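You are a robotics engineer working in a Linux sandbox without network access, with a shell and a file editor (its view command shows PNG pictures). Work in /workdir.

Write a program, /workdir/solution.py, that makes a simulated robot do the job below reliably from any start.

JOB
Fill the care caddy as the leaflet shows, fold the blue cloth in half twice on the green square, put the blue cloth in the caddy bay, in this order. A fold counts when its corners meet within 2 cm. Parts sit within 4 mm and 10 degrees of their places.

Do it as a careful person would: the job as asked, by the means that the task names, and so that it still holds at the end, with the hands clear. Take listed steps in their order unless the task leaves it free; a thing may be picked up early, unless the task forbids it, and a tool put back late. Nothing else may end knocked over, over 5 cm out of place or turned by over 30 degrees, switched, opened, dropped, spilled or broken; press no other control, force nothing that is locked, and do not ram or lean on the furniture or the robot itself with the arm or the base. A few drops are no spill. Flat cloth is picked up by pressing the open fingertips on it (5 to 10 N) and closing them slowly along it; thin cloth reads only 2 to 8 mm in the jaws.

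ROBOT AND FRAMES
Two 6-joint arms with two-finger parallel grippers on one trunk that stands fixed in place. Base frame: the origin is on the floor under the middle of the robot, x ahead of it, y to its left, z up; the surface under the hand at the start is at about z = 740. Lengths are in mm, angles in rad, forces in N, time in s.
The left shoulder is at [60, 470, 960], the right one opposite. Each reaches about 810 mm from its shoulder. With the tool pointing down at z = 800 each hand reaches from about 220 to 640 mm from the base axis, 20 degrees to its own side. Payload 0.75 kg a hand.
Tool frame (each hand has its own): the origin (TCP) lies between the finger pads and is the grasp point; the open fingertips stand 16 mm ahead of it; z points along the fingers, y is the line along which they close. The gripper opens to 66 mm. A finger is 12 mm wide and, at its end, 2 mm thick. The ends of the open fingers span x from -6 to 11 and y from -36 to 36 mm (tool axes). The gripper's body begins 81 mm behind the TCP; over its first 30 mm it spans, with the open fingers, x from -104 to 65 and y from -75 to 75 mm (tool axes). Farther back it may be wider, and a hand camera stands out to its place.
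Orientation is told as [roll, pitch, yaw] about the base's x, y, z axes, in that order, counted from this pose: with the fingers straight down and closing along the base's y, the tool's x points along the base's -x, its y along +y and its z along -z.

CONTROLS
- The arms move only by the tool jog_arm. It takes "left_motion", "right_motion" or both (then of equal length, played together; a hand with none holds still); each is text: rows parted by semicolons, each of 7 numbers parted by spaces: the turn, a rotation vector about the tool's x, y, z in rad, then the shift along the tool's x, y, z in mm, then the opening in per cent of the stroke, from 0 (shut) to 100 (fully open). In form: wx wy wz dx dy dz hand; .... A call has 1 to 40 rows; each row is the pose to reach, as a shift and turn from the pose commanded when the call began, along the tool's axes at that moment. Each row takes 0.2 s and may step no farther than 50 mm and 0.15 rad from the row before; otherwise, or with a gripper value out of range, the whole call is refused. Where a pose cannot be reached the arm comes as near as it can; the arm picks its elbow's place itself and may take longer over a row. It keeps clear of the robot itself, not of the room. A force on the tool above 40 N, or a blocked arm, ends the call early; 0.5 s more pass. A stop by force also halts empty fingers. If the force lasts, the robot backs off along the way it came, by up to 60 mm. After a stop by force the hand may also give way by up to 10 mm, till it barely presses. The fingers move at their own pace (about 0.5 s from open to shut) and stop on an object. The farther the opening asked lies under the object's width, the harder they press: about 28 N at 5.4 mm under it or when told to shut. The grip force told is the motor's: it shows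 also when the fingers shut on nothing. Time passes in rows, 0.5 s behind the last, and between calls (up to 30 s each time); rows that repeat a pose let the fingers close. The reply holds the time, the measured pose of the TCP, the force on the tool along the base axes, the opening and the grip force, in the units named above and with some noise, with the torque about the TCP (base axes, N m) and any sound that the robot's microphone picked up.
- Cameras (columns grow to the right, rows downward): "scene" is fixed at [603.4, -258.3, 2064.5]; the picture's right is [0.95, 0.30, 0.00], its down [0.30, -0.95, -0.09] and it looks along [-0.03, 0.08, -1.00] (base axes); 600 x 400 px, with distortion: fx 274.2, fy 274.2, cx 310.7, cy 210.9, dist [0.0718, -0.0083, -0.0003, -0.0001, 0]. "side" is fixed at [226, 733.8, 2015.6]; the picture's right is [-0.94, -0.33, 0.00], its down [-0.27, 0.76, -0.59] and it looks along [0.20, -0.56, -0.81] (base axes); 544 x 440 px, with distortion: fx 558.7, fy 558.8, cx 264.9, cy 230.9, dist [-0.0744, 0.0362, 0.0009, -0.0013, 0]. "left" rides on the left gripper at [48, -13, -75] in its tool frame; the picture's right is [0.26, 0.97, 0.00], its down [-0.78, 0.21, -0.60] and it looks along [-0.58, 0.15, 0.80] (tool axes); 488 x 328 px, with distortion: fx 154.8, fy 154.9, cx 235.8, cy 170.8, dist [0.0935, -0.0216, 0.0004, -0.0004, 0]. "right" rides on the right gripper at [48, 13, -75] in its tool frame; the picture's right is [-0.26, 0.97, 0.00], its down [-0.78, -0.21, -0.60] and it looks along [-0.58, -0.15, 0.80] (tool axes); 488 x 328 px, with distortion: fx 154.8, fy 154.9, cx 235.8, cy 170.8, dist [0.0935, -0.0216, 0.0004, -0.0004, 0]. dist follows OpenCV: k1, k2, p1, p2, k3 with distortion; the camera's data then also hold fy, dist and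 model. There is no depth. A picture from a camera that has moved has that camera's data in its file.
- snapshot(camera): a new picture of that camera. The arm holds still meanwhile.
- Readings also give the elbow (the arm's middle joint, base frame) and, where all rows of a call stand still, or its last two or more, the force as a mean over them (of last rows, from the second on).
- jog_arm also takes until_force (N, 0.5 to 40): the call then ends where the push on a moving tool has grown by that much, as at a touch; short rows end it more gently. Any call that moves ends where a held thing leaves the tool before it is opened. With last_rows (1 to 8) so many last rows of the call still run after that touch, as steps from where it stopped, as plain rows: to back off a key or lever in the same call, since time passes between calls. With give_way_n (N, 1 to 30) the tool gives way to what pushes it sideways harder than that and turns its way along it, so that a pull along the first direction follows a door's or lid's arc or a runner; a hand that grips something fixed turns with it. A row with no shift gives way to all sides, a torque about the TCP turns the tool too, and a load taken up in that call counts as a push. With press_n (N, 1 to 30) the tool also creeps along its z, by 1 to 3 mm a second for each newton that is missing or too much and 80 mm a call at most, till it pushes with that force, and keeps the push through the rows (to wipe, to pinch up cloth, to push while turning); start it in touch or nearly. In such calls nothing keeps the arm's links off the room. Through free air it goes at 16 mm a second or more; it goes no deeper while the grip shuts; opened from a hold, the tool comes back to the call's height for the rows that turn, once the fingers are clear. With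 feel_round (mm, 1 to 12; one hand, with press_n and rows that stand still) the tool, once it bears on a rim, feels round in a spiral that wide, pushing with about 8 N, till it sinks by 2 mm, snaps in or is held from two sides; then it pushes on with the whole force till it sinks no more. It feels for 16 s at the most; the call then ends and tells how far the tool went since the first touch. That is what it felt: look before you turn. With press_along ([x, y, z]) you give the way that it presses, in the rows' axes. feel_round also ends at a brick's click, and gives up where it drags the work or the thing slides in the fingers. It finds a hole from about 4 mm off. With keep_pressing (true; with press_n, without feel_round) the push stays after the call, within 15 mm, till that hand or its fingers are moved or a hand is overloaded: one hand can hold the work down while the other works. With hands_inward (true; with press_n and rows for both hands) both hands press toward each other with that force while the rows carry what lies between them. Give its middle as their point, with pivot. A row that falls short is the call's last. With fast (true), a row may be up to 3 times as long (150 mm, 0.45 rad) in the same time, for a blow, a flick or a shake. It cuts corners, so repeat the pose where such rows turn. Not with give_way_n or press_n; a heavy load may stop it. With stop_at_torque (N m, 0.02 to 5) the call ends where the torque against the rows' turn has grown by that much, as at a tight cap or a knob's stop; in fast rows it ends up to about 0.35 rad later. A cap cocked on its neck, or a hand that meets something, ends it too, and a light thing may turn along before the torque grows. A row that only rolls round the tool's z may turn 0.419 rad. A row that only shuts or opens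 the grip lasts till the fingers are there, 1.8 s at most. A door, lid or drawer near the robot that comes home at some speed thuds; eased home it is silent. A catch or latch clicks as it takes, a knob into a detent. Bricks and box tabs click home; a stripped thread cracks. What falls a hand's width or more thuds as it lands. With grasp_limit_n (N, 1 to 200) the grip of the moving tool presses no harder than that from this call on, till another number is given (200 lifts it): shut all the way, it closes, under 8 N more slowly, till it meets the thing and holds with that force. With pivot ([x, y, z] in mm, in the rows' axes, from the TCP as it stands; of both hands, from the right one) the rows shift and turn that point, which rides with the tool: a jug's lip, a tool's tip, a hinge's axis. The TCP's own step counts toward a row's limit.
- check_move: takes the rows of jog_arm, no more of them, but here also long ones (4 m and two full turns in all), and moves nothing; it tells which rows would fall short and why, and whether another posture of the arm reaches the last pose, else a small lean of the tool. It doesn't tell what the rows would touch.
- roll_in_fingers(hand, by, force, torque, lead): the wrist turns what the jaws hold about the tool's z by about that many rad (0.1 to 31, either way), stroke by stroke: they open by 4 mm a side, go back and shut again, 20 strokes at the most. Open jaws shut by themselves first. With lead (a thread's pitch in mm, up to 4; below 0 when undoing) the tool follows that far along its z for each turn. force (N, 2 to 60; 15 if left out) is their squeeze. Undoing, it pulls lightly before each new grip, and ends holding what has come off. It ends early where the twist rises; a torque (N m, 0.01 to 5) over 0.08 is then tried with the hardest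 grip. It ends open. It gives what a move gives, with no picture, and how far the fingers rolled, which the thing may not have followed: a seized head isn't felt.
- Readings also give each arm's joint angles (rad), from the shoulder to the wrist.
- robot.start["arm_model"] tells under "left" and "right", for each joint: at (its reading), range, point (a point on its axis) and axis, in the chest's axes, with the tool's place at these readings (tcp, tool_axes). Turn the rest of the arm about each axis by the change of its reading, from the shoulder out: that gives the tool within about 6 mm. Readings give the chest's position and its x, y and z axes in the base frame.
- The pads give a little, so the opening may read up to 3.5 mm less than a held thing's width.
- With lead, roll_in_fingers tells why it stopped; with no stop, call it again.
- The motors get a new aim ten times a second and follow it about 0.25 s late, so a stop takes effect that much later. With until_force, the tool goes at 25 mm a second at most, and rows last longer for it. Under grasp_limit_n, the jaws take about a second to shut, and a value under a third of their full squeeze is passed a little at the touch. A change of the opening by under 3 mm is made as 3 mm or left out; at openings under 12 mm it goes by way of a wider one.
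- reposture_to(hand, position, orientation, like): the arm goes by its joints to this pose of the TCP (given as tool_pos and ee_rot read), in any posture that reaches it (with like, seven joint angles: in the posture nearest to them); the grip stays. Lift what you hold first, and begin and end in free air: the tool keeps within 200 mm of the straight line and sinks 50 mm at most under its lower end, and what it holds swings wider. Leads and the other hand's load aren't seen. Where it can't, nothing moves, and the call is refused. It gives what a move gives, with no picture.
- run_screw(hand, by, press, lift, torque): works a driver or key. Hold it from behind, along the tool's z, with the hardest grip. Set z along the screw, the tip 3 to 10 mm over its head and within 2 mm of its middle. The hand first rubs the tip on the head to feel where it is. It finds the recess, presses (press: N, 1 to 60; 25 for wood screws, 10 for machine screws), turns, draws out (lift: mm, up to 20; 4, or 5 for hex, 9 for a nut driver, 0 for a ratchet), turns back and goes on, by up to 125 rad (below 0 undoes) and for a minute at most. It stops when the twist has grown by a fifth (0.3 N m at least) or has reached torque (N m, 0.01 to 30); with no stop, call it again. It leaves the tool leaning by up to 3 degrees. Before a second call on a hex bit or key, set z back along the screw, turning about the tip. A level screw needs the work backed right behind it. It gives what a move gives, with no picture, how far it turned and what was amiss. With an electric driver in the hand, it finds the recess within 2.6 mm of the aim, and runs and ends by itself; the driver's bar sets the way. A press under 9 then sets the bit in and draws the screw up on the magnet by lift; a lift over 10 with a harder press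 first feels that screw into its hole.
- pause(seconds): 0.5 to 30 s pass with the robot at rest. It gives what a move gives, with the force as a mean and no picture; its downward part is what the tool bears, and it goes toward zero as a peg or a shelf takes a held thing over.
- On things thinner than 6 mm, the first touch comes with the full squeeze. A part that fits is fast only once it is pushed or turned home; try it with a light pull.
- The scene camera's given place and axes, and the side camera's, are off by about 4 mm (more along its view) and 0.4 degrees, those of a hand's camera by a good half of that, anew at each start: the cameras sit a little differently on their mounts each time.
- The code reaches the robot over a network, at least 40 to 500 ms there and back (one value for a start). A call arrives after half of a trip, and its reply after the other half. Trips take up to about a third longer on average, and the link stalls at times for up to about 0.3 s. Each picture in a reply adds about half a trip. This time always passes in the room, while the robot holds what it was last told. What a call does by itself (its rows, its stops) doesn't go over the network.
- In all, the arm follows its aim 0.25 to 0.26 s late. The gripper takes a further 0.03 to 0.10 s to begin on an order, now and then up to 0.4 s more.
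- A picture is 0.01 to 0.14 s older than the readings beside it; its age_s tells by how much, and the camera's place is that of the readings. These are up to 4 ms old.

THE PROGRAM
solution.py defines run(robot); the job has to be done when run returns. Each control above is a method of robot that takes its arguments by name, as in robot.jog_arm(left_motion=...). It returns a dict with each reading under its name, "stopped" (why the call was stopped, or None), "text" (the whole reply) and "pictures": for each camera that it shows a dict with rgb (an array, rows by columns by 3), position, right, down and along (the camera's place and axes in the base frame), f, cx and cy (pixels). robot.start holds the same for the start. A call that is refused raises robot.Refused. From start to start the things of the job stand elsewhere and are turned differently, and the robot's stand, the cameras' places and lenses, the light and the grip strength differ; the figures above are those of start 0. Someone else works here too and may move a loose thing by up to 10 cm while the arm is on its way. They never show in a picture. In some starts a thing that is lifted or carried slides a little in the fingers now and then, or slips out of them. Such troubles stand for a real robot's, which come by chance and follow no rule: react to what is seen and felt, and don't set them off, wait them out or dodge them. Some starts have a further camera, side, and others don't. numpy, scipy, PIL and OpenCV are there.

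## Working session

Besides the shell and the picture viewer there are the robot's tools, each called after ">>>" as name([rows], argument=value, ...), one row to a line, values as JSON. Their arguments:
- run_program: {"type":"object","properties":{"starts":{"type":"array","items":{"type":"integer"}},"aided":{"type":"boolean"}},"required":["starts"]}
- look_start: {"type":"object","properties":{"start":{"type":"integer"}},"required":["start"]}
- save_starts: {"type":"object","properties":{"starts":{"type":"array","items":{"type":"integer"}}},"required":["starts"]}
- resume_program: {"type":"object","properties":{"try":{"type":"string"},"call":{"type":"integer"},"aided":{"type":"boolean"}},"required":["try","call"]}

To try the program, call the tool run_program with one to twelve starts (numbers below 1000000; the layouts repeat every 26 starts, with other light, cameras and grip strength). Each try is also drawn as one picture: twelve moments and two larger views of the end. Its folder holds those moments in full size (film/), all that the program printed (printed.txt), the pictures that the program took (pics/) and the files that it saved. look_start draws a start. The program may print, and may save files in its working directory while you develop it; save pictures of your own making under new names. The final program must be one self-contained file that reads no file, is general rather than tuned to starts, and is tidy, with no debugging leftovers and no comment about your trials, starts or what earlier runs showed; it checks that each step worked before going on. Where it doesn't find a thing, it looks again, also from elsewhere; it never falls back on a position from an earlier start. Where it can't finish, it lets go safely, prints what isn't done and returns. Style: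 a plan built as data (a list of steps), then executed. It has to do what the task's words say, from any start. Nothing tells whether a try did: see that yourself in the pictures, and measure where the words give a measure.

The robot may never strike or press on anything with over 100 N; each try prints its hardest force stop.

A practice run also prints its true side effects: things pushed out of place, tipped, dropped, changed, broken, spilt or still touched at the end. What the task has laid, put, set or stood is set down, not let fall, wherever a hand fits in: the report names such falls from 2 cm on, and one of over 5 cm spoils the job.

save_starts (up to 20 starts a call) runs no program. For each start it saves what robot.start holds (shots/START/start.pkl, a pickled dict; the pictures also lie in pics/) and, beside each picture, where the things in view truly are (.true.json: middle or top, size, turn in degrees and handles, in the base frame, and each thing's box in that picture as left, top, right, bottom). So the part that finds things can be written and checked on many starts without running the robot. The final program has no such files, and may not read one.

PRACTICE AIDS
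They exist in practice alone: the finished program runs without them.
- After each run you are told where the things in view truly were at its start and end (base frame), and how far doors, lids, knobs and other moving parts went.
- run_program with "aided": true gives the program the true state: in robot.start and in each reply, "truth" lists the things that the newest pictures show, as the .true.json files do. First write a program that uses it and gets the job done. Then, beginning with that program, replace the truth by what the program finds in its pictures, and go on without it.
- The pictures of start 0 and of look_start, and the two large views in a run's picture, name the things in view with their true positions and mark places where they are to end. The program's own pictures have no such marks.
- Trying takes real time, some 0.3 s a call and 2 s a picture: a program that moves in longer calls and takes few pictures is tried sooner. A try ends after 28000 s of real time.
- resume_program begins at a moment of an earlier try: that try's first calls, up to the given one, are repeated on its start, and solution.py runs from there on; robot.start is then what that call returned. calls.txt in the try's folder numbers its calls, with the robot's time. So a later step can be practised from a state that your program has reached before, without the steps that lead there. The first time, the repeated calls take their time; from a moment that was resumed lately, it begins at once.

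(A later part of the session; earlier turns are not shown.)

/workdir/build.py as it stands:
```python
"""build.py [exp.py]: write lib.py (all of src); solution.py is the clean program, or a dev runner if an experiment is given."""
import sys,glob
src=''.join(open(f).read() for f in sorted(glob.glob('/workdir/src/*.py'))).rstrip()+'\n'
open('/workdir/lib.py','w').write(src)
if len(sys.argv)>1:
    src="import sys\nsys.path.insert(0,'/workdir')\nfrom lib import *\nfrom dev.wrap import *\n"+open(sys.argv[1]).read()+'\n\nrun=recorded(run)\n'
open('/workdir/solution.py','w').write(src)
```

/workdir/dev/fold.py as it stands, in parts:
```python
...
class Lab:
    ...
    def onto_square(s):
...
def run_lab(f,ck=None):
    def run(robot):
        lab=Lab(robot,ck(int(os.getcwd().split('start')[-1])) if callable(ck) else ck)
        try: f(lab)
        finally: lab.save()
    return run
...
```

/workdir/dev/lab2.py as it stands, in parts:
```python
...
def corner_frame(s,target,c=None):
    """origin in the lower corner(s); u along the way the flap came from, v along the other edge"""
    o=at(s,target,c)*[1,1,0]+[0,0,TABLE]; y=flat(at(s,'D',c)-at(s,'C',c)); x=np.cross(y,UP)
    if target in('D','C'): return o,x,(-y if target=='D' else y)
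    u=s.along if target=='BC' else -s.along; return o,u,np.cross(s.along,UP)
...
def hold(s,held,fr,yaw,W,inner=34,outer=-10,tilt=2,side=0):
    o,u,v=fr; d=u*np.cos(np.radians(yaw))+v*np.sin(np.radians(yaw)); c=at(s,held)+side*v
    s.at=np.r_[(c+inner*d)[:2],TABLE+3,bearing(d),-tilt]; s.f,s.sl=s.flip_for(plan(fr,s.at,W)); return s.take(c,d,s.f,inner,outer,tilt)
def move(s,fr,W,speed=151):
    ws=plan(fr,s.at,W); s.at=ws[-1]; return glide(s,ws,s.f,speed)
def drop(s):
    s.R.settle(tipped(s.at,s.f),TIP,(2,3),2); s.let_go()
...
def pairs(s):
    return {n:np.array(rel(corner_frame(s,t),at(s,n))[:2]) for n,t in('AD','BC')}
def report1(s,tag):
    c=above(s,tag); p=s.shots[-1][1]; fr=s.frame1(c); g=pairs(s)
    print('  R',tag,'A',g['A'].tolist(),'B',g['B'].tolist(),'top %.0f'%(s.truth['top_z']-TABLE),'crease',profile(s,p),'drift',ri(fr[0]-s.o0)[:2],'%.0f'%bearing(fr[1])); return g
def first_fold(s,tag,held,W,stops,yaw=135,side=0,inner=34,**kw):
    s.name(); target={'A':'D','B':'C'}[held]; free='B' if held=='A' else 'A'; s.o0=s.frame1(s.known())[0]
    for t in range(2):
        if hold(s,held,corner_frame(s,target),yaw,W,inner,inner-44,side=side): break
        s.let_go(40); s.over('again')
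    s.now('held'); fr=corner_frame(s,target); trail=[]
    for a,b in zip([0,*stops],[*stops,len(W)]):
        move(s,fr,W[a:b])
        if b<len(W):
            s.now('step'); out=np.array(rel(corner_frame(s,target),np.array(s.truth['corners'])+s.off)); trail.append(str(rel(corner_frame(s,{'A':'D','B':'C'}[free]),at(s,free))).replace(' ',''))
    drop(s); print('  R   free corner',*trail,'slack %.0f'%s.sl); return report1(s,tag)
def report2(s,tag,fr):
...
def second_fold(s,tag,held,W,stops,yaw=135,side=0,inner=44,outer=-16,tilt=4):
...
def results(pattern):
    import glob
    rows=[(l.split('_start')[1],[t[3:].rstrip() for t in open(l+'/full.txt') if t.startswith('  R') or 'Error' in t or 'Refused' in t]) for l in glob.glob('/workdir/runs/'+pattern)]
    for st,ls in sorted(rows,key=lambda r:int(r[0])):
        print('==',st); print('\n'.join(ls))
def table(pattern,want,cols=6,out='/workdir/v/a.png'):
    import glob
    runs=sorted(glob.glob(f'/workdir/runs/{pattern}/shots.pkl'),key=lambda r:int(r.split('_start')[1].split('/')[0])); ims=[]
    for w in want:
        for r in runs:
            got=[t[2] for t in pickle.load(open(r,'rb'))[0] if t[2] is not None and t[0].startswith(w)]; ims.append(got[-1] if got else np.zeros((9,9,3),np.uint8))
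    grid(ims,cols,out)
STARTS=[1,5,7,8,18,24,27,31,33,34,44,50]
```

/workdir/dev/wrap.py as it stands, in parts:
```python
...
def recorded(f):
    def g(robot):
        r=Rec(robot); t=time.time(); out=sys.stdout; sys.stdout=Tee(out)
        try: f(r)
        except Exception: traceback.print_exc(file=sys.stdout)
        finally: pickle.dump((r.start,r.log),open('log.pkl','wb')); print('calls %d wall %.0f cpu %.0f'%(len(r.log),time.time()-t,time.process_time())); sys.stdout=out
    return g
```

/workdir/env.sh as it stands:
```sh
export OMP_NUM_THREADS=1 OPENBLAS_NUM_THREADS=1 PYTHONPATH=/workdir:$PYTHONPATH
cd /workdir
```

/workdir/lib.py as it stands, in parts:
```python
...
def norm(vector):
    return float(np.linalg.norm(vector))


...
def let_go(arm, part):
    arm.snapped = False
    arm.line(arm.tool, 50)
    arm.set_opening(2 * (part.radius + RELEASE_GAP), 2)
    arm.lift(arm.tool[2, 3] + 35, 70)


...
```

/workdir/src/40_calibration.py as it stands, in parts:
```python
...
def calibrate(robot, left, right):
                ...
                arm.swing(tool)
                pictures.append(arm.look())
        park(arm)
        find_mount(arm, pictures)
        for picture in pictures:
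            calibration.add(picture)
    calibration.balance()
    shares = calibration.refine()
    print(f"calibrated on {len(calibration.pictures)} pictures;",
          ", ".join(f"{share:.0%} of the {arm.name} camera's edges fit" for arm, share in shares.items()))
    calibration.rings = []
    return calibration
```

>>> run_program(starts=[1,5,7,8,18,24,27,31,33,34,44,50], aided=true)

```text
start 1: the program ran to its end; ended at 198 s after 74 calls; force stops 0; side effects: none; picture: runs/078_start1/film.png
truly, at the start (base frame, mm): grease tub middle [318.0, 280.0, 764.0], turned 23.0 degrees; oil bottle middle [314.0, 113.0, 785.0], turned -151.0 degrees; red nozzle brush middle [277.0, -146.0, 793.0], turned -61.0 degrees; yellow nozzle brush middle [325.0, -76.0, 793.0], turned -124.0 degrees; purple nozzle brush middle [327.0, 33.0, 793.0], turned -76.0 degrees; grease tub lid middle [275.0, 195.0, 746.0], turned 81.0 degrees; oil bottle cap middle [294.0, -17.0, 749.0], turned 88.0 degrees; blue cloth middle [452.0, -188.0, 741.0], its own corners [[265.0, -106.0, 741.0], [363.0, -365.0, 741.0], [630.0, -271.0, 741.0], [529.0, -8.0, 743.0]], 100% lying open; green square top [527.0, -515.0, 740.0], turned 90.0 degrees; caddy bay top [462.0, 100.0, 744.0], turned 90.0 degrees; care caddy middle [462.0, 155.0, 750.0], turned -90.0 degrees
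truly, at the end (base frame, mm): grease tub middle [318.0, 280.0, 764.0], turned 23.0 degrees; oil bottle middle [314.0, 113.0, 785.0], turned -151.0 degrees; red nozzle brush middle [277.0, -146.0, 793.0], turned -61.0 degrees; yellow nozzle brush middle [325.0, -76.0, 793.0], turned -124.0 degrees; purple nozzle brush middle [327.0, 33.0, 793.0], turned -76.0 degrees; grease tub lid middle [275.0, 195.0, 746.0], turned 81.0 degrees; oil bottle cap middle [294.0, -17.0, 749.0], turned 88.0 degrees; blue cloth middle [373.0, -457.0, 747.0], its own corners [[306.0, -319.0, 741.0], [319.0, -601.0, 741.0], [287.0, -558.0, 741.0], [322.0, -333.0, 743.0]], 47% lying open; green square top [527.0, -515.0, 740.0], turned 90.0 degrees; caddy bay top [462.0, 100.0, 744.0], turned 90.0 degrees; seal tin middle [422.0, 717.0, 750.0], turned -78.0 degrees; care caddy middle [462.0, 155.0, 750.0], turned -90.0 degrees; fuse carton middle [512.0, 713.0, 750.0], turned -96.0 degrees; white spares box right front ear middle [430.0, 820.0, 741.0], turned to -0.0 degrees (shut 90.0, open 0.0)
truly, parts that move: white spares box right front ear turns from 90 (shut) to 0 (open) degrees: -0 at the start, -0 to -0 on the way, -0 at the end
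calibrated on 17 pictures; 87% of the left camera's edges fit, 76% of the right camera's edges fit
calls 74 wall 247 cpu 8

start 5: the program ran to its end; ended at 187 s after 72 calls; force stops 0; side effects: none; picture: runs/078_start5/film.png
truly, at the start (base frame, mm): grease tub middle [310.0, 216.0, 764.0], turned 100.0 degrees; oil bottle middle [394.0, -87.0, 785.0], turned 147.0 degrees; red nozzle brush middle [308.0, -87.0, 793.0], turned -75.0 degrees; yellow nozzle brush middle [391.0, -194.0, 793.0], turned -64.0 degrees; purple nozzle brush middle [361.0, 33.0, 793.0], turned -57.0 degrees; grease tub lid middle [294.0, 75.0, 746.0], turned 90.0 degrees; oil bottle cap middle [338.0, -228.0, 749.0], turned 133.0 degrees; blue cloth middle [576.0, -182.0, 741.0], its own corners [[425.0, -46.0, 751.0], [438.0, -324.0, 741.0], [720.0, -314.0, 741.0], [704.0, -33.0, 743.0]], 100% lying open; green square top [577.0, -565.0, 740.0], turned 90.0 degrees; caddy bay top [512.0, 50.0, 744.0], turned 90.0 degrees; care caddy middle [512.0, 105.0, 750.0], turned -90.0 degrees
truly, at the end (base frame, mm): grease tub middle [310.0, 216.0, 764.0], turned 100.0 degrees; oil bottle middle [394.0, -87.0, 785.0], turned 147.0 degrees; red nozzle brush middle [308.0, -87.0, 793.0], turned -75.0 degrees; yellow nozzle brush middle [391.0, -194.0, 793.0], turned -64.0 degrees; purple nozzle brush middle [361.0, 33.0, 793.0], turned -57.0 degrees; grease tub lid middle [294.0, 75.0, 746.0], turned 90.0 degrees; oil bottle cap middle [338.0, -228.0, 749.0], turned 133.0 degrees; blue cloth middle [385.0, -450.0, 754.0], its own corners [[331.0, -312.0, 741.0], [330.0, -595.0, 741.0], [314.0, -519.0, 741.0], [366.0, -322.0, 769.0]], 36% lying open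; green square top [577.0, -565.0, 740.0], turned 90.0 degrees; caddy bay top [512.0, 50.0, 744.0], turned 90.0 degrees; seal tin middle [472.0, 667.0, 750.0], turned -78.0 degrees; fuse carton middle [562.0, 663.0, 750.0], turned -96.0 degrees; white spares box right front ear middle [480.0, 770.0, 741.0], turned to -0.0 degrees (shut 90.0, open 0.0); care caddy middle [512.0, 105.0, 750.0], turned -90.0 degrees; filter cartridge middle [652.0, 668.0, 750.0], turned -90.0 degrees
truly, parts that move: white spares box right front ear turns from 90 (shut) to 0 (open) degrees: -0 at the start, -0 to -0 on the way, -0 at the end
calibrated on 17 pictures; 89% of the left camera's edges fit, 66% of the right camera's edges fit
calls 72 wall 226 cpu 8

start 7: the program ran to its end; ended at 184 s after 73 calls; force stops 0; side effects: none; picture: runs/078_start7/film.png
truly, at the start (base frame, mm): grease tub middle [356.0, 228.0, 764.0], turned 39.0 degrees; oil bottle middle [407.0, 60.0, 785.0], turned 23.0 degrees; red nozzle brush middle [392.0, -102.0, 793.0], turned -92.0 degrees; yellow nozzle brush middle [427.0, -226.0, 793.0], turned -94.0 degrees; purple nozzle brush middle [388.0, -36.0, 793.0], turned -79.0 degrees; grease tub lid middle [385.0, 130.0, 746.0], turned -162.0 degrees; oil bottle cap middle [409.0, -152.0, 749.0], turned 113.0 degrees; blue cloth middle [618.0, -195.0, 741.0], its own corners [[468.0, -53.0, 741.0], [476.0, -334.0, 741.0], [759.0, -332.0, 741.0], [752.0, -51.0, 743.0]], 100% lying open; green square top [627.0, -565.0, 740.0], turned 90.0 degrees; caddy bay top [562.0, 50.0, 744.0], turned 90.0 degrees; care caddy middle [562.0, 105.0, 750.0], turned -90.0 degrees
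truly, at the end (base frame, mm): grease tub middle [356.0, 228.0, 764.0], turned 39.0 degrees; oil bottle middle [407.0, 60.0, 785.0], turned 23.0 degrees; red nozzle brush middle [392.0, -102.0, 793.0], turned -92.0 degrees; yellow nozzle brush middle [427.0, -226.0, 793.0], turned -94.0 degrees; purple nozzle brush middle [388.0, -36.0, 793.0], turned -79.0 degrees; grease tub lid middle [385.0, 130.0, 746.0], turned -162.0 degrees; oil bottle cap middle [409.0, -152.0, 749.0], turned 113.0 degrees; blue cloth middle [438.0, -488.0, 745.0], its own corners [[360.0, -334.0, 741.0], [348.0, -616.0, 741.0], [363.0, -586.0, 743.0], [398.0, -378.0, 742.0]], 54% lying open; green square top [627.0, -565.0, 740.0], turned 90.0 degrees; caddy bay top [562.0, 50.0, 744.0], turned 90.0 degrees; seal tin middle [522.0, 667.0, 750.0], turned -78.0 degrees; fuse carton middle [612.0, 663.0, 750.0], turned -96.0 degrees
truly, parts that move: white spares box right front ear turns from 90 (shut) to 0 (open) degrees: -0 at the start, -0 to -0 on the way, -0 at the end
calibrated on 17 pictures; 89% of the left camera's edges fit, 78% of the right camera's edges fit
calls 73 wall 225 cpu 8

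start 8: the program ran to its end; ended at 186 s after 65 calls; force stops 0; side effects: none; picture: runs/078_start8/film.png
truly, at the start (base frame, mm): grease tub middle [379.0, 282.0, 764.0], turned 115.0 degrees; oil bottle middle [372.0, -158.0, 785.0], turned 141.0 degrees; red nozzle brush middle [346.0, 0.0, 793.0], turned -84.0 degrees; yellow nozzle brush middle [412.0, -78.0, 793.0], turned -108.0 degrees; purple nozzle brush middle [459.0, -55.0, 793.0], turned -61.0 degrees; grease tub lid middle [375.0, 120.0, 746.0], turned 73.0 degrees; oil bottle cap middle [383.0, 200.0, 749.0], turned 123.0 degrees; blue cloth middle [621.0, -150.0, 741.0], its own corners [[481.0, 2.0, 741.0], [470.0, -280.0, 741.0], [753.0, -295.0, 741.0], [764.0, -15.0, 743.0]], 100% lying open; green square top [627.0, -515.0, 740.0], turned 90.0 degrees; caddy bay top [562.0, 100.0, 744.0], turned 90.0 degrees; care caddy middle [562.0, 155.0, 750.0], turned -90.0 degrees
truly, at the end (base frame, mm): grease tub middle [379.0, 282.0, 764.0], turned 115.0 degrees; oil bottle middle [372.0, -158.0, 785.0], turned 141.0 degrees; red nozzle brush middle [346.0, 0.0, 793.0], turned -84.0 degrees; yellow nozzle brush middle [412.0, -78.0, 793.0], turned -108.0 degrees; purple nozzle brush middle [459.0, -55.0, 793.0], turned -61.0 degrees; grease tub lid middle [375.0, 120.0, 746.0], turned 73.0 degrees; oil bottle cap middle [383.0, 200.0, 749.0], turned 123.0 degrees; blue cloth middle [424.0, -449.0, 745.0], its own corners [[339.0, -314.0, 741.0], [357.0, -595.0, 741.0], [355.0, -561.0, 743.0], [358.0, -336.0, 743.0]], 52% lying open; green square top [627.0, -515.0, 740.0], turned 90.0 degrees; caddy bay top [562.0, 100.0, 744.0], turned 90.0 degrees; seal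 tin middle [522.0, 718.0, 750.0], turned -78.0 degrees; care caddy middle [562.0, 155.0, 750.0], turned -90.0 degrees; fuse carton middle [612.0, 713.0, 750.0], turned -96.0 degrees
calibrated on 17 pictures; 79% of the left camera's edges fit, 83% of the right camera's edges fit
calls 65 wall 218 cpu 8

start 18: the program ran to its end; ended at 187 s after 66 calls; force stops 0; side effects: none; picture: runs/078_start18/film.png
truly, at the start (base frame, mm): grease tub middle [316.0, 222.0, 764.0], turned -99.0 degrees; oil bottle middle [379.0, -41.0, 785.0], turned 152.0 degrees; red nozzle brush middle [286.0, -123.0, 793.0], turned -121.0 degrees; yellow nozzle brush middle [343.0, -230.0, 793.0], turned -63.0 degrees; purple nozzle brush middle [282.0, -62.0, 793.0], turned -103.0 degrees; grease tub lid middle [363.0, 36.0, 746.0], turned 99.0 degrees; oil bottle cap middle [374.0, 186.0, 749.0], turned 131.0 degrees; blue cloth middle [495.0, -223.0, 741.0], its own corners [[364.0, -64.0, 741.0], [336.0, -344.0, 741.0], [618.0, -376.0, 741.0], [645.0, -97.0, 743.0]], 100% lying open; green square top [577.0, -565.0, 740.0], turned 90.0 degrees; caddy bay top [512.0, 50.0, 744.0], turned 90.0 degrees; care caddy middle [512.0, 105.0, 750.0], turned -90.0 degrees
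truly, at the end (base frame, mm): grease tub middle [316.0, 222.0, 764.0], turned -99.0 degrees; oil bottle middle [379.0, -41.0, 785.0], turned 152.0 degrees; red nozzle brush middle [286.0, -123.0, 793.0], turned -121.0 degrees; yellow nozzle brush middle [343.0, -230.0, 793.0], turned -63.0 degrees; purple nozzle brush middle [282.0, -62.0, 793.0], turned -103.0 degrees; grease tub lid middle [363.0, 36.0, 746.0], turned 99.0 degrees; oil bottle cap middle [374.0, 186.0, 749.0], turned 131.0 degrees; blue cloth middle [380.0, -441.0, 748.0], its own corners [[287.0, -309.0, 741.0], [329.0, -587.0, 741.0], [330.0, -544.0, 743.0], [345.0, -322.0, 765.0]], 46% lying open; green square top [577.0, -565.0, 740.0], turned 90.0 degrees; caddy bay top [512.0, 50.0, 744.0], turned 90.0 degrees; seal tin middle [472.0, 667.0, 750.0], turned -78.0 degrees; fuse carton middle [562.0, 663.0, 750.0], turned -96.0 degrees; white spares box right front ear middle [480.0, 770.0, 741.0], turned to -0.0 degrees (shut 90.0, open 0.0); care caddy middle [512.0, 105.0, 750.0], turned -90.0 degrees; filter cartridge middle [652.0, 668.0, 750.0], turned -90.0 degrees
truly, parts that move: white spares box right front ear turns from 90 (shut) to 0 (open) degrees: -0 at the start, -0 to -0 on the way, -0 at the end
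calibrated on 17 pictures; 85% of the left camera's edges fit, 72% of the right camera's edges fit
calls 66 wall 216 cpu 8

start 24: the program ran to its end; ended at 177 s after 64 calls; force stops 0; side effects: none; picture: runs/078_start24/film.png
truly, at the start (base frame, mm): grease tub middle [373.0, 199.0, 764.0], turned 75.0 degrees; oil bottle middle [365.0, 24.0, 785.0], turned -178.0 degrees; red nozzle brush middle [331.0, -69.0, 793.0], turned -57.0 degrees; yellow nozzle brush middle [345.0, -159.0, 793.0], turned -97.0 degrees; purple nozzle brush middle [284.0, -88.0, 793.0], turned -58.0 degrees; grease tub lid middle [318.0, 100.0, 746.0], turned 104.0 degrees; oil bottle cap middle [329.0, -208.0, 749.0], turned 140.0 degrees; blue cloth middle [506.0, -219.0, 741.0], its own corners [[357.0, -76.0, 741.0], [363.0, -357.0, 741.0], [646.0, -356.0, 741.0], [641.0, -76.0, 743.0]], 100% lying open; green square top [577.0, -565.0, 740.0], turned 90.0 degrees; caddy bay top [512.0, 50.0, 744.0], turned 90.0 degrees; care caddy middle [512.0, 105.0, 750.0], turned -90.0 degrees; caddy leaflet middle [747.0, 32.0, 873.0], turned -91.0 degrees
truly, at the end (base frame, mm): grease tub middle [373.0, 199.0, 764.0], turned 75.0 degrees; oil bottle middle [365.0, 24.0, 785.0], turned -178.0 degrees; red nozzle brush middle [331.0, -69.0, 793.0], turned -57.0 degrees; yellow nozzle brush middle [345.0, -159.0, 793.0], turned -97.0 degrees; purple nozzle brush middle [284.0, -88.0, 793.0], turned -58.0 degrees; grease tub lid middle [318.0, 100.0, 746.0], turned 104.0 degrees; oil bottle cap middle [329.0, -211.0, 749.0], turned -84.0 degrees; blue cloth middle [396.0, -486.0, 744.0], its own corners [[308.0, -344.0, 741.0], [329.0, -625.0,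 741.0], [336.0, -606.0, 757.0], [416.0, -358.0, 743.0]], 52% lying open; green square top [577.0, -565.0, 740.0], turned 90.0 degrees; caddy bay top [512.0, 50.0, 744.0], turned 90.0 degrees; seal tin middle [472.0, 667.0, 750.0], turned -78.0 degrees; fuse carton middle [562.0, 663.0, 750.0], turned -96.0 degrees; care caddy middle [512.0, 105.0, 750.0], turned -90.0 degrees
truly, parts that move: white spares box right front ear turns from 90 (shut) to 0 (open) degrees: -0 at the start, -0 to -0 on the way, -0 at the end
calibrated on 17 pictures; 90% of the left camera's edges fit, 73% of the right camera's edges fit
calls 64 wall 228 cpu 8

start 27: the program ran to its end; ended at 186 s after 65 calls; force stops 0; side effects: none; picture: runs/078_start27/film.png
truly, at the start (base frame, mm): grease tub middle [318.0, 280.0, 764.0], turned 23.0 degrees; oil bottle middle [314.0, 113.0, 785.0], turned -151.0 degrees; red nozzle brush middle [277.0, -146.0, 793.0], turned -61.0 degrees; yellow nozzle brush middle [325.0, -76.0, 793.0], turned -124.0 degrees; purple nozzle brush middle [327.0, 33.0, 793.0], turned -76.0 degrees; grease tub lid middle [275.0, 195.0, 746.0], turned 81.0 degrees; oil bottle cap middle [294.0, -17.0, 749.0], turned 88.0 degrees; blue cloth middle [452.0, -188.0, 741.0], its own corners [[265.0, -106.0, 741.0], [363.0, -365.0, 741.0], [630.0, -271.0, 741.0], [529.0, -8.0, 743.0]], 100% lying open; green square top [527.0, -515.0, 740.0], turned 90.0 degrees; caddy bay top [462.0, 100.0, 744.0], turned 90.0 degrees; care caddy middle [462.0, 155.0, 750.0], turned -90.0 degrees
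truly, at the end (base frame, mm): grease tub middle [318.0, 280.0, 764.0], turned 23.0 degrees; oil bottle middle [314.0, 113.0, 785.0], turned -151.0 degrees; red nozzle brush middle [277.0, -146.0, 793.0], turned -61.0 degrees; yellow nozzle brush middle [325.0, -76.0, 793.0], turned -124.0 degrees; purple nozzle brush middle [327.0, 33.0, 793.0], turned -76.0 degrees; grease tub lid middle [275.0, 195.0, 746.0], turned 81.0 degrees; oil bottle cap middle [294.0, -17.0, 749.0], turned 88.0 degrees; blue cloth middle [375.0, -456.0, 745.0], its own corners [[284.0, -325.0, 741.0], [315.0, -605.0, 741.0], [310.0, -568.0, 742.0], [303.0, -354.0, 743.0]], 53% lying open; green square top [527.0, -515.0, 740.0], turned 90.0 degrees; caddy bay top [462.0, 100.0, 744.0], turned 90.0 degrees; seal tin middle [422.0, 717.0, 750.0], turned -78.0 degrees; care caddy middle [462.0, 155.0, 750.0], turned -90.0 degrees; fuse carton middle [512.0, 713.0, 750.0], turned -96.0 degrees; filter cartridge middle [602.0, 718.0, 750.0], turned -90.0 degrees
truly, parts that move: white spares box right front ear turns from 90 (shut) to 0 (open) degrees: -0 at the start, -0 to -0 on the way, -0 at the end
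calibrated on 17 pictures; 90% of the left camera's edges fit, 85% of the right camera's edges fit
calls 65 wall 229 cpu 8

start 31: the program ran to its end; ended at 189 s after 70 calls; force stops 0; side effects: none; picture: runs/078_start31/film.png
truly, at the start (base frame, mm): grease tub middle [310.0, 216.0, 764.0], turned 100.0 degrees; oil bottle middle [394.0, -87.0, 785.0], turned 147.0 degrees; red nozzle brush middle [308.0, -87.0, 793.0], turned -75.0 degrees; yellow nozzle brush middle [391.0, -194.0, 793.0], turned -64.0 degrees; purple nozzle brush middle [361.0, 33.0, 793.0], turned -57.0 degrees; grease tub lid middle [294.0, 75.0, 746.0], turned 90.0 degrees; oil bottle cap middle [338.0, -228.0, 749.0], turned 133.0 degrees; blue cloth middle [576.0, -182.0, 741.0], its own corners [[425.0, -46.0, 751.0], [438.0, -324.0, 741.0], [720.0, -314.0, 741.0], [704.0, -33.0, 743.0]], 100% lying open; green square top [577.0, -565.0, 740.0], turned 90.0 degrees; caddy bay top [512.0, 50.0, 744.0], turned 90.0 degrees; care caddy middle [512.0, 105.0, 750.0], turned -90.0 degrees
truly, at the end (base frame, mm): grease tub middle [310.0, 216.0, 764.0], turned 100.0 degrees; oil bottle middle [394.0, -87.0, 785.0], turned 147.0 degrees; red nozzle brush middle [308.0, -87.0, 793.0], turned -75.0 degrees; yellow nozzle brush middle [391.0, -194.0, 793.0], turned -64.0 degrees; purple nozzle brush middle [361.0, 33.0, 793.0], turned -57.0 degrees; grease tub lid middle [294.0, 75.0, 746.0], turned 90.0 degrees; oil bottle cap middle [338.0, -228.0, 749.0], turned 133.0 degrees; blue cloth middle [380.0, -446.0, 752.0], its own corners [[327.0, -312.0, 741.0], [329.0, -593.0, 741.0], [311.0, -524.0, 741.0], [326.0, -323.0, 761.0]], 36% lying open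; green square top [577.0, -565.0, 740.0], turned 90.0 degrees; caddy bay top [512.0, 50.0, 744.0], turned 90.0 degrees; seal tin middle [472.0, 667.0, 750.0], turned -78.0 degrees; fuse carton middle [562.0, 663.0, 750.0], turned -96.0 degrees; care caddy middle [512.0, 105.0, 750.0], turned -90.0 degrees
truly, parts that move: white spares box right front ear turns from 90 (shut) to 0 (open) degrees: -0 at the start, -0 to -0 on the way, -0 at the end
calibrated on 17 pictures; 87% of the left camera's edges fit, 69% of the right camera's edges fit
calls 70 wall 219 cpu 8

start 33: the program ran to its end; ended at 205 s after 72 calls; force stops 0; side effects: none; picture: runs/078_start33/film.png
truly, at the start (base frame, mm): grease tub middle [356.0, 228.0, 764.0], turned 39.0 degrees; oil bottle middle [407.0, 61.0, 785.0], turned 23.0 degrees; red nozzle brush middle [393.0, -102.0, 793.0], turned -92.0 degrees; yellow nozzle brush middle [428.0, -225.0, 793.0], turned -94.0 degrees; purple nozzle brush middle [388.0, -36.0, 793.0], turned -79.0 degrees; grease tub lid middle [385.0, 130.0, 746.0], turned -162.0 degrees; oil bottle cap middle [409.0, -152.0, 749.0], turned 113.0 degrees; blue cloth middle [618.0, -195.0, 741.0], its own corners [[468.0, -53.0, 741.0], [476.0, -334.0, 741.0], [759.0, -331.0, 741.0], [752.0, -50.0, 743.0]], 100% lying open; green square top [627.0, -565.0, 740.0], turned 90.0 degrees; caddy bay top [562.0, 50.0, 744.0], turned 90.0 degrees; care caddy middle [562.0, 105.0, 750.0], turned -90.0 degrees
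truly, at the end (base frame, mm): grease tub middle [356.0, 228.0, 764.0], turned 39.0 degrees; oil bottle middle [407.0, 61.0, 785.0], turned 23.0 degrees; red nozzle brush middle [393.0, -102.0, 793.0], turned -92.0 degrees; yellow nozzle brush middle [428.0, -225.0, 793.0], turned -94.0 degrees; purple nozzle brush middle [388.0, -36.0, 793.0], turned -79.0 degrees; grease tub lid middle [385.0, 130.0, 746.0], turned -162.0 degrees; oil bottle cap middle [409.0, -152.0, 749.0], turned 113.0 degrees; blue cloth middle [437.0, -489.0, 745.0], its own corners [[362.0, -335.0, 741.0], [346.0, -616.0, 741.0], [361.0, -587.0, 743.0], [410.0, -372.0, 742.0]], 54% lying open; green square top [627.0, -565.0, 740.0], turned 90.0 degrees; caddy bay top [562.0, 50.0, 744.0], turned 90.0 degrees; seal tin middle [522.0, 668.0, 750.0], turned -78.0 degrees; fuse carton middle [612.0, 663.0, 750.0], turned -96.0 degrees; white spares box right front ear middle [529.0, 771.0, 741.0], turned to -0.0 degrees (shut 90.0, open 0.0)
truly, parts that move: white spares box right front ear turns from 90 (shut) to 0 (open) degrees: -0 at the start, -0 to -0 on the way, -0 at the end
calibrated on 17 pictures; 86% of the left camera's edges fit, 72% of the right camera's edges fit
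calls 72 wall 233 cpu 8

start 34: the program ran to its end; ended at 188 s after 65 calls; force stops 0; side effects: none; picture: runs/078_start34/film.png
truly, at the start (base frame, mm): grease tub middle [379.0, 282.0, 764.0], turned 115.0 degrees; oil bottle middle [372.0, -158.0, 785.0], turned 141.0 degrees; red nozzle brush middle [346.0, 0.0, 793.0], turned -84.0 degrees; yellow nozzle brush middle [412.0, -78.0, 793.0], turned -108.0 degrees; purple nozzle brush middle [459.0, -55.0, 793.0], turned -61.0 degrees; grease tub lid middle [375.0, 120.0, 746.0], turned 73.0 degrees; oil bottle cap middle [383.0, 200.0, 749.0], turned 123.0 degrees; blue cloth middle [621.0, -150.0, 741.0], its own corners [[481.0, 1.0, 741.0], [470.0, -280.0, 741.0], [753.0, -296.0, 741.0], [764.0, -15.0, 743.0]], 100% lying open; green square top [627.0, -515.0, 740.0], turned 90.0 degrees; caddy bay top [562.0, 100.0, 744.0], turned 90.0 degrees; care caddy middle [562.0, 155.0, 750.0], turned -90.0 degrees
truly, at the end (base frame, mm): grease tub middle [379.0, 282.0, 764.0], turned 115.0 degrees; oil bottle middle [372.0, -158.0, 785.0], turned 141.0 degrees; red nozzle brush middle [346.0, 0.0, 793.0], turned -84.0 degrees; yellow nozzle brush middle [412.0, -78.0, 793.0], turned -108.0 degrees; purple nozzle brush middle [459.0, -55.0, 793.0], turned -61.0 degrees; grease tub lid middle [375.0, 120.0, 746.0], turned 73.0 degrees; oil bottle cap middle [383.0, 200.0, 749.0], turned 123.0 degrees; blue cloth middle [422.0, -449.0, 744.0], its own corners [[348.0, -311.0, 741.0], [354.0, -592.0, 741.0], [338.0, -555.0, 741.0], [366.0, -320.0, 743.0]], 51% lying open; green square top [627.0, -515.0, 740.0], turned 90.0 degrees; caddy bay top [562.0, 100.0, 744.0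], turned 90.0 degrees; seal tin middle [522.0, 717.0, 750.0], turned -78.0 degrees; care caddy middle [562.0, 155.0, 750.0], turned -90.0 degrees; fuse carton middle [612.0, 713.0, 750.0], turned -96.0 degrees
truly, parts that move: white spares box right front ear turns from 90 (shut) to 0 (open) degrees: -0 at the start, -0 to -0 on the way, -0 at the end
calibrated on 17 pictures; 78% of the left camera's edges fit, 78% of the right camera's edges fit
calls 65 wall 228 cpu 8

start 44: the program ran to its end; ended at 189 s after 64 calls; force stops 0; side effects: none; picture: runs/078_start44/film.png
truly, at the start (base frame, mm): grease tub middle [316.0, 222.0, 764.0], turned -99.0 degrees; oil bottle middle [379.0, -41.0, 785.0], turned 152.0 degrees; red nozzle brush middle [286.0, -123.0, 793.0], turned -121.0 degrees; yellow nozzle brush middle [343.0, -230.0, 793.0], turned -63.0 degrees; purple nozzle brush middle [282.0, -62.0, 793.0], turned -103.0 degrees; grease tub lid middle [363.0, 36.0, 746.0], turned 99.0 degrees; oil bottle cap middle [374.0, 186.0, 749.0], turned 131.0 degrees; blue cloth middle [495.0, -223.0, 741.0], its own corners [[364.0, -64.0, 741.0], [336.0, -344.0, 741.0], [618.0, -376.0, 741.0], [645.0, -97.0, 743.0]], 100% lying open; green square top [577.0, -565.0, 740.0], turned 90.0 degrees; caddy bay top [512.0, 50.0, 744.0], turned 90.0 degrees; care caddy middle [512.0, 105.0, 750.0], turned -90.0 degrees
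truly, at the end (base frame, mm): grease tub middle [316.0, 222.0, 764.0], turned -99.0 degrees; oil bottle middle [379.0, -41.0, 785.0], turned 152.0 degrees; red nozzle brush middle [286.0, -123.0, 793.0], turned -121.0 degrees; yellow nozzle brush middle [343.0, -230.0, 793.0], turned -63.0 degrees; purple nozzle brush middle [282.0, -62.0, 793.0], turned -103.0 degrees; grease tub lid middle [363.0, 36.0, 746.0], turned 99.0 degrees; oil bottle cap middle [374.0, 186.0, 749.0], turned 131.0 degrees; blue cloth middle [392.0, -445.0, 745.0], its own corners [[305.0, -311.0, 741.0], [324.0, -592.0, 741.0], [321.0, -557.0, 743.0], [353.0, -306.0, 741.0]], 53% lying open; green square top [577.0, -565.0, 740.0], turned 90.0 degrees; caddy bay top [512.0, 50.0, 744.0], turned 90.0 degrees; seal tin middle [472.0, 667.0, 750.0], turned -78.0 degrees; fuse carton middle [562.0, 663.0, 750.0], turned -96.0 degrees; care caddy middle [512.0, 105.0, 750.0], turned -90.0 degrees; filter cartridge middle [652.0, 668.0, 750.0], turned -90.0 degrees
truly, parts that move: white spares box right front ear turns from 90 (shut) to 0 (open) degrees: -0 at the start, -0 to -0 on the way, -0 at the end
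calibrated on 17 pictures; 88% of the left camera's edges fit, 72% of the right camera's edges fit
calls 64 wall 232 cpu 8

start 50: the program ran to its end; ended at 185 s after 64 calls; force stops 0; side effects: none; picture: runs/078_start50/film.png
truly, at the start (base frame, mm): grease tub middle [373.0, 199.0, 764.0], turned 75.0 degrees; oil bottle middle [365.0, 24.0, 785.0], turned -178.0 degrees; red nozzle brush middle [331.0, -69.0, 793.0], turned -57.0 degrees; yellow nozzle brush middle [345.0, -159.0, 793.0], turned -97.0 degrees; purple nozzle brush middle [284.0, -88.0, 793.0], turned -58.0 degrees; grease tub lid middle [318.0, 100.0, 746.0], turned 104.0 degrees; oil bottle cap middle [329.0, -208.0, 749.0], turned 140.0 degrees; blue cloth middle [506.0, -219.0, 741.0], its own corners [[357.0, -76.0, 741.0], [363.0, -357.0, 741.0], [646.0, -356.0, 741.0], [641.0, -76.0, 743.0]], 100% lying open; green square top [577.0, -565.0, 740.0], turned 90.0 degrees; caddy bay top [512.0, 50.0, 744.0], turned 90.0 degrees; care caddy middle [512.0, 105.0, 750.0], turned -90.0 degrees
truly, at the end (base frame, mm): grease tub middle [373.0, 199.0, 764.0], turned 75.0 degrees; oil bottle middle [365.0, 24.0, 785.0], turned -178.0 degrees; red nozzle brush middle [331.0, -69.0, 793.0], turned -57.0 degrees; yellow nozzle brush middle [345.0, -159.0, 793.0], turned -97.0 degrees; purple nozzle brush middle [284.0, -88.0, 793.0], turned -58.0 degrees; grease tub lid middle [318.0, 100.0, 746.0], turned 104.0 degrees; oil bottle cap middle [329.0, -208.0, 749.0], turned 140.0 degrees; blue cloth middle [401.0, -482.0, 744.0], its own corners [[326.0, -330.0, 741.0], [314.0, -612.0, 741.0], [328.0, -590.0, 743.0], [457.0, -362.0, 744.0]], 53% lying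 open; green square top [577.0, -565.0, 740.0], turned 90.0 degrees; caddy bay top [512.0, 50.0, 744.0], turned 90.0 degrees; seal tin middle [472.0, 668.0, 750.0], turned -78.0 degrees; care caddy middle [512.0, 105.0, 750.0], turned -90.0 degrees
truly, parts that move: white spares box right front ear turns from 90 (shut) to 0 (open) degrees: -0 at the start, -0 to -0 on the way, -0 at the end
calibrated on 17 pictures; 82% of the left camera's edges fit, 75% of the right camera's edges fit
calls 64 wall 224 cpu 8
```

```bash
cd /workdir; . ./env.sh; python -c "
from dev.lab2 import *
results('078_*'); table('078_*',('one','two'))"
```

```text
== 1
   free corner [-5,-42,1] [-28,45,1] slack 28
 one M5 A [15, 15] B [-30, 44] top 39 crease [96, 118, 134, 140, 132, 126, 120] drift [4, 10] 3
== 5
   free corner [-36,-4,1] [-16,75,1] slack -10
 one E5 A [35, 10] B [-16, 76] top 52 crease [62, 96, 116, 108, 106, 106, 100] drift [15, 14] -0
== 7
   free corner [67,-8,1] [39,43,2] slack 14
 one mirr A [40, 42] B [14, 31] top 34 crease [158, 158, 150, 142, 142, 140, 140] drift [2, -12] -2
== 8
   free corner [11,-38,1] [1,34,3] slack 12
 one M5 A [18, 23] B [0, 34] top 33 crease [142, 142, 142, 146, 148, 142, 138] drift [-4, 4] 4
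== 18
   free corner [13,-16,1] [7,43,3] slack -12
 one E5 A [55, 22] B [7, 42] top 41 crease [104, 120, 128, 140, 146, 146, 138] drift [-6, 11] 9
== 24
   free corner [120,25,3] [107,23,5] slack 28
 one mirr A [107, 22] B [8, 18] top 24 crease [142, 146, 144, 144, 142, 140, 136] drift [10, -15] 4
== 27
   free corner [3,-31,1] [-1,38,2] slack 28
 one M5 A [16, 31] B [-1, 37] top 35 crease [140, 140, 140, 146, 148, 142, 138] drift [-2, 6] 6
== 31
   free corner [-36,-3,1] [-15,70,1] slack -10
 one E5 A [-1, 11] B [-18, 69] top 46 crease [78, 96, 108, 106, 100, 88, 84] drift [12, 13] 0
== 33
   free corner [69,-4,1] [49,34,2] slack 16
 one mirr A [50, 34] B [13, 30] top 34 crease [154, 150, 146, 144, 144, 140, 140] drift [4, -12] -3
== 34
   free corner [4,-40,1] [-15,37,1] slack 10
 one M5 A [18, 9] B [-15, 37] top 33 crease [144, 142, 142, 148, 146, 140, 132] drift [-4, 4] 1
== 44
   free corner [9,-35,1] [0,34,3] slack -11
 one E5 A [48, -2] B [-1, 35] top 34 crease [142, 140, 142, 146, 146, 142, 138] drift [4, 12] 4
== 50
   free corner [142,31,6] [137,23,5] slack 20
 one mirr A [132, 26] B [13, 23] top 24 crease [138, 138, 136, 140, 140, 136, 134] drift [2, -18] -2
```

View /workdir/v/a.png

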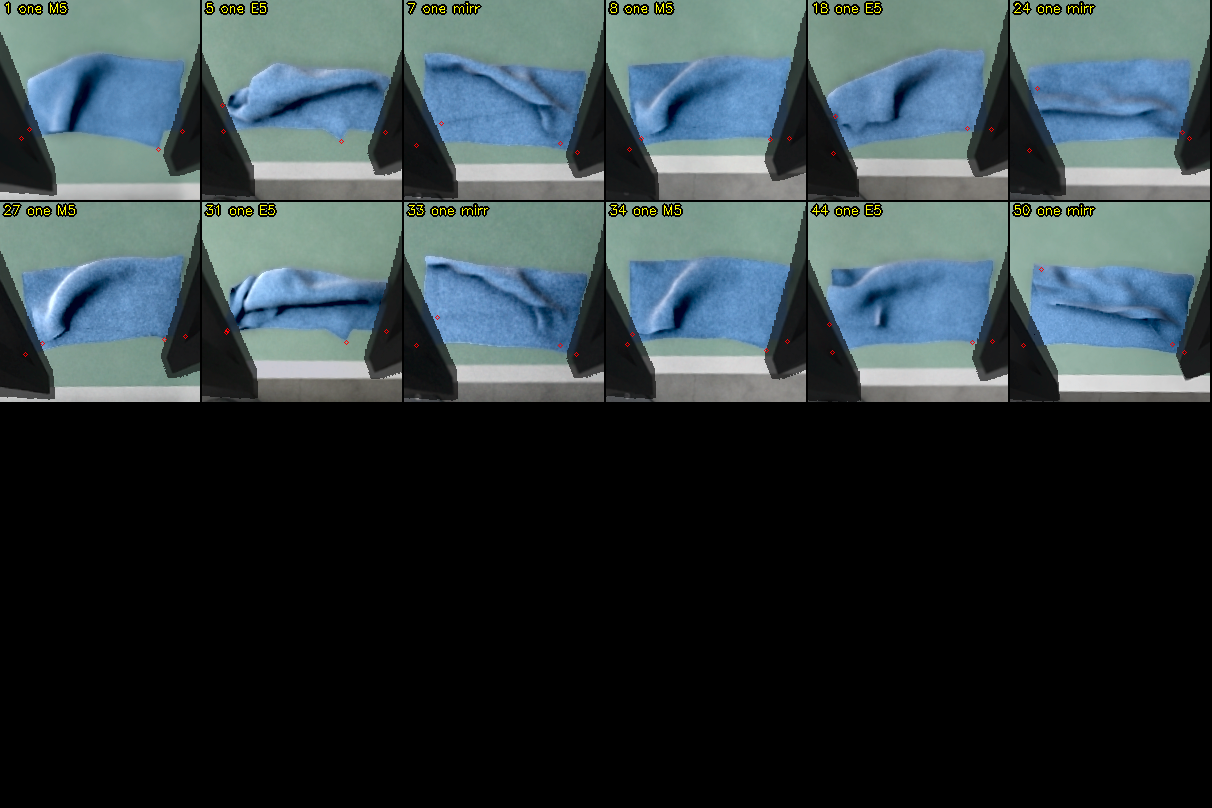

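```bash
cd /workdir; . ./env.sh; cat >> dev/lab2.py <<'E'
HEAD=[(137,171,50,155,0),(-30,168,84,165,0),(-8,102,122,190,0)]
def correct(s,n,tag,lean=25):
    target={'A':'D','B':'C'}[n]; fr=corner_frame(s,target); e=pairs(s)[n]; t=e+24; end=(21,21,14,45,-lean)
    if e[0]>8: W=[(t[0]-8,t[1],45,45,0),(8,30,60,45,0),(4,18,22,45,-10),end]
    elif e[1]>8: W=[((t[0]+21)/2,(t[1]+12)/2,24,45,0),(21,10,16,45,-10),end]
    else: W=[((t[0]+21)/2,(t[1]+21)/2,26,45,-10),end]
    if not hold(s,n,fr,45,W,tilt=2 if min(e)<-15 else .7): s.let_go(40); print('  R   empty'); return report1(s,tag+n)
    w=s.R.width; s.now('held'); move(s,corner_frame(s,target),W,110); drop(s); return report1(s,tag+n+' w%.1f'%w)
def tidy(s,g,tries=3,limit=12):
    for k in range(tries):
        n=max(g,key=lambda n:norm(g[n])*(1.5 if n=='B' else 1)*(norm(g[n])>limit))
        if not limit<norm(g[n])<100: break
        g=correct(s,n,'fix')
    return g
E
cat > exp/b2.py <<'E'
from dev.lab2 import *
END=[(0,35,55,220,0),(0,22,22,222,10),(20,21,14,225,25)]
V={'N1':HEAD+[(50,115,158,200,0),(110,120,165,210,0),(115,75,125,215,0),(90,48,100,220,0),(35,35,85,220,0)]+END,
   'N2':HEAD+[(-4,20,24,220,0),(122,119,169,210,0),(35,34,80,220,0)]+END,
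   'N3':HEAD+[(50,125,145,200,0),(128,125,140,210,0),(130,80,110,215,0),(95,50,95,220,0),(35,35,85,220,0)]+END}
W2=[[210,60,90,145],[130,110,100,165],[50,100,80,195],[35,50,60,215],[22,22,22,225,15]]
W3=[[215,45,80,150],[140,60,115,180],[60,55,90,205],[5,30,60,220],[22,22,20,225,25]]
def main(s):
    s.onto_square(); k=STARTS.index(s.start); n=list(V)[(k+k//6)%3]
    g=first_fold(s,'one '+n,'A',V[n],[]); s.ck('one'); g=tidy(s,g); s.ck('tidy')
    if max(map(norm,g.values()))<25: second_fold(s,'two W%d'%(2+k%2),'AD',[W2,W3][k%2],[4]); s.ck('two')
run=run_lab(main)
E
sed -i "s/print('  R   free corner',\*trail,'slack %.0f'%s.sl); return/trail and print('  R   free corner',*trail,'slack %.0f'%s.sl); return/" dev/lab2.py
grep -n "calibrated on" src/*; sed -i 's/print(f"calibrated on/print(f" calibrated on/' src/40_calibration.py src/55_bench.py; sed -i "s/print('calls %d wall/print(' calls %d wall/" dev/wrap.py
python build.py exp/b2.py
```

```text
src/40_calibration.py:251:    print(f"calibrated on {len(calibration.pictures)} pictures;",
```

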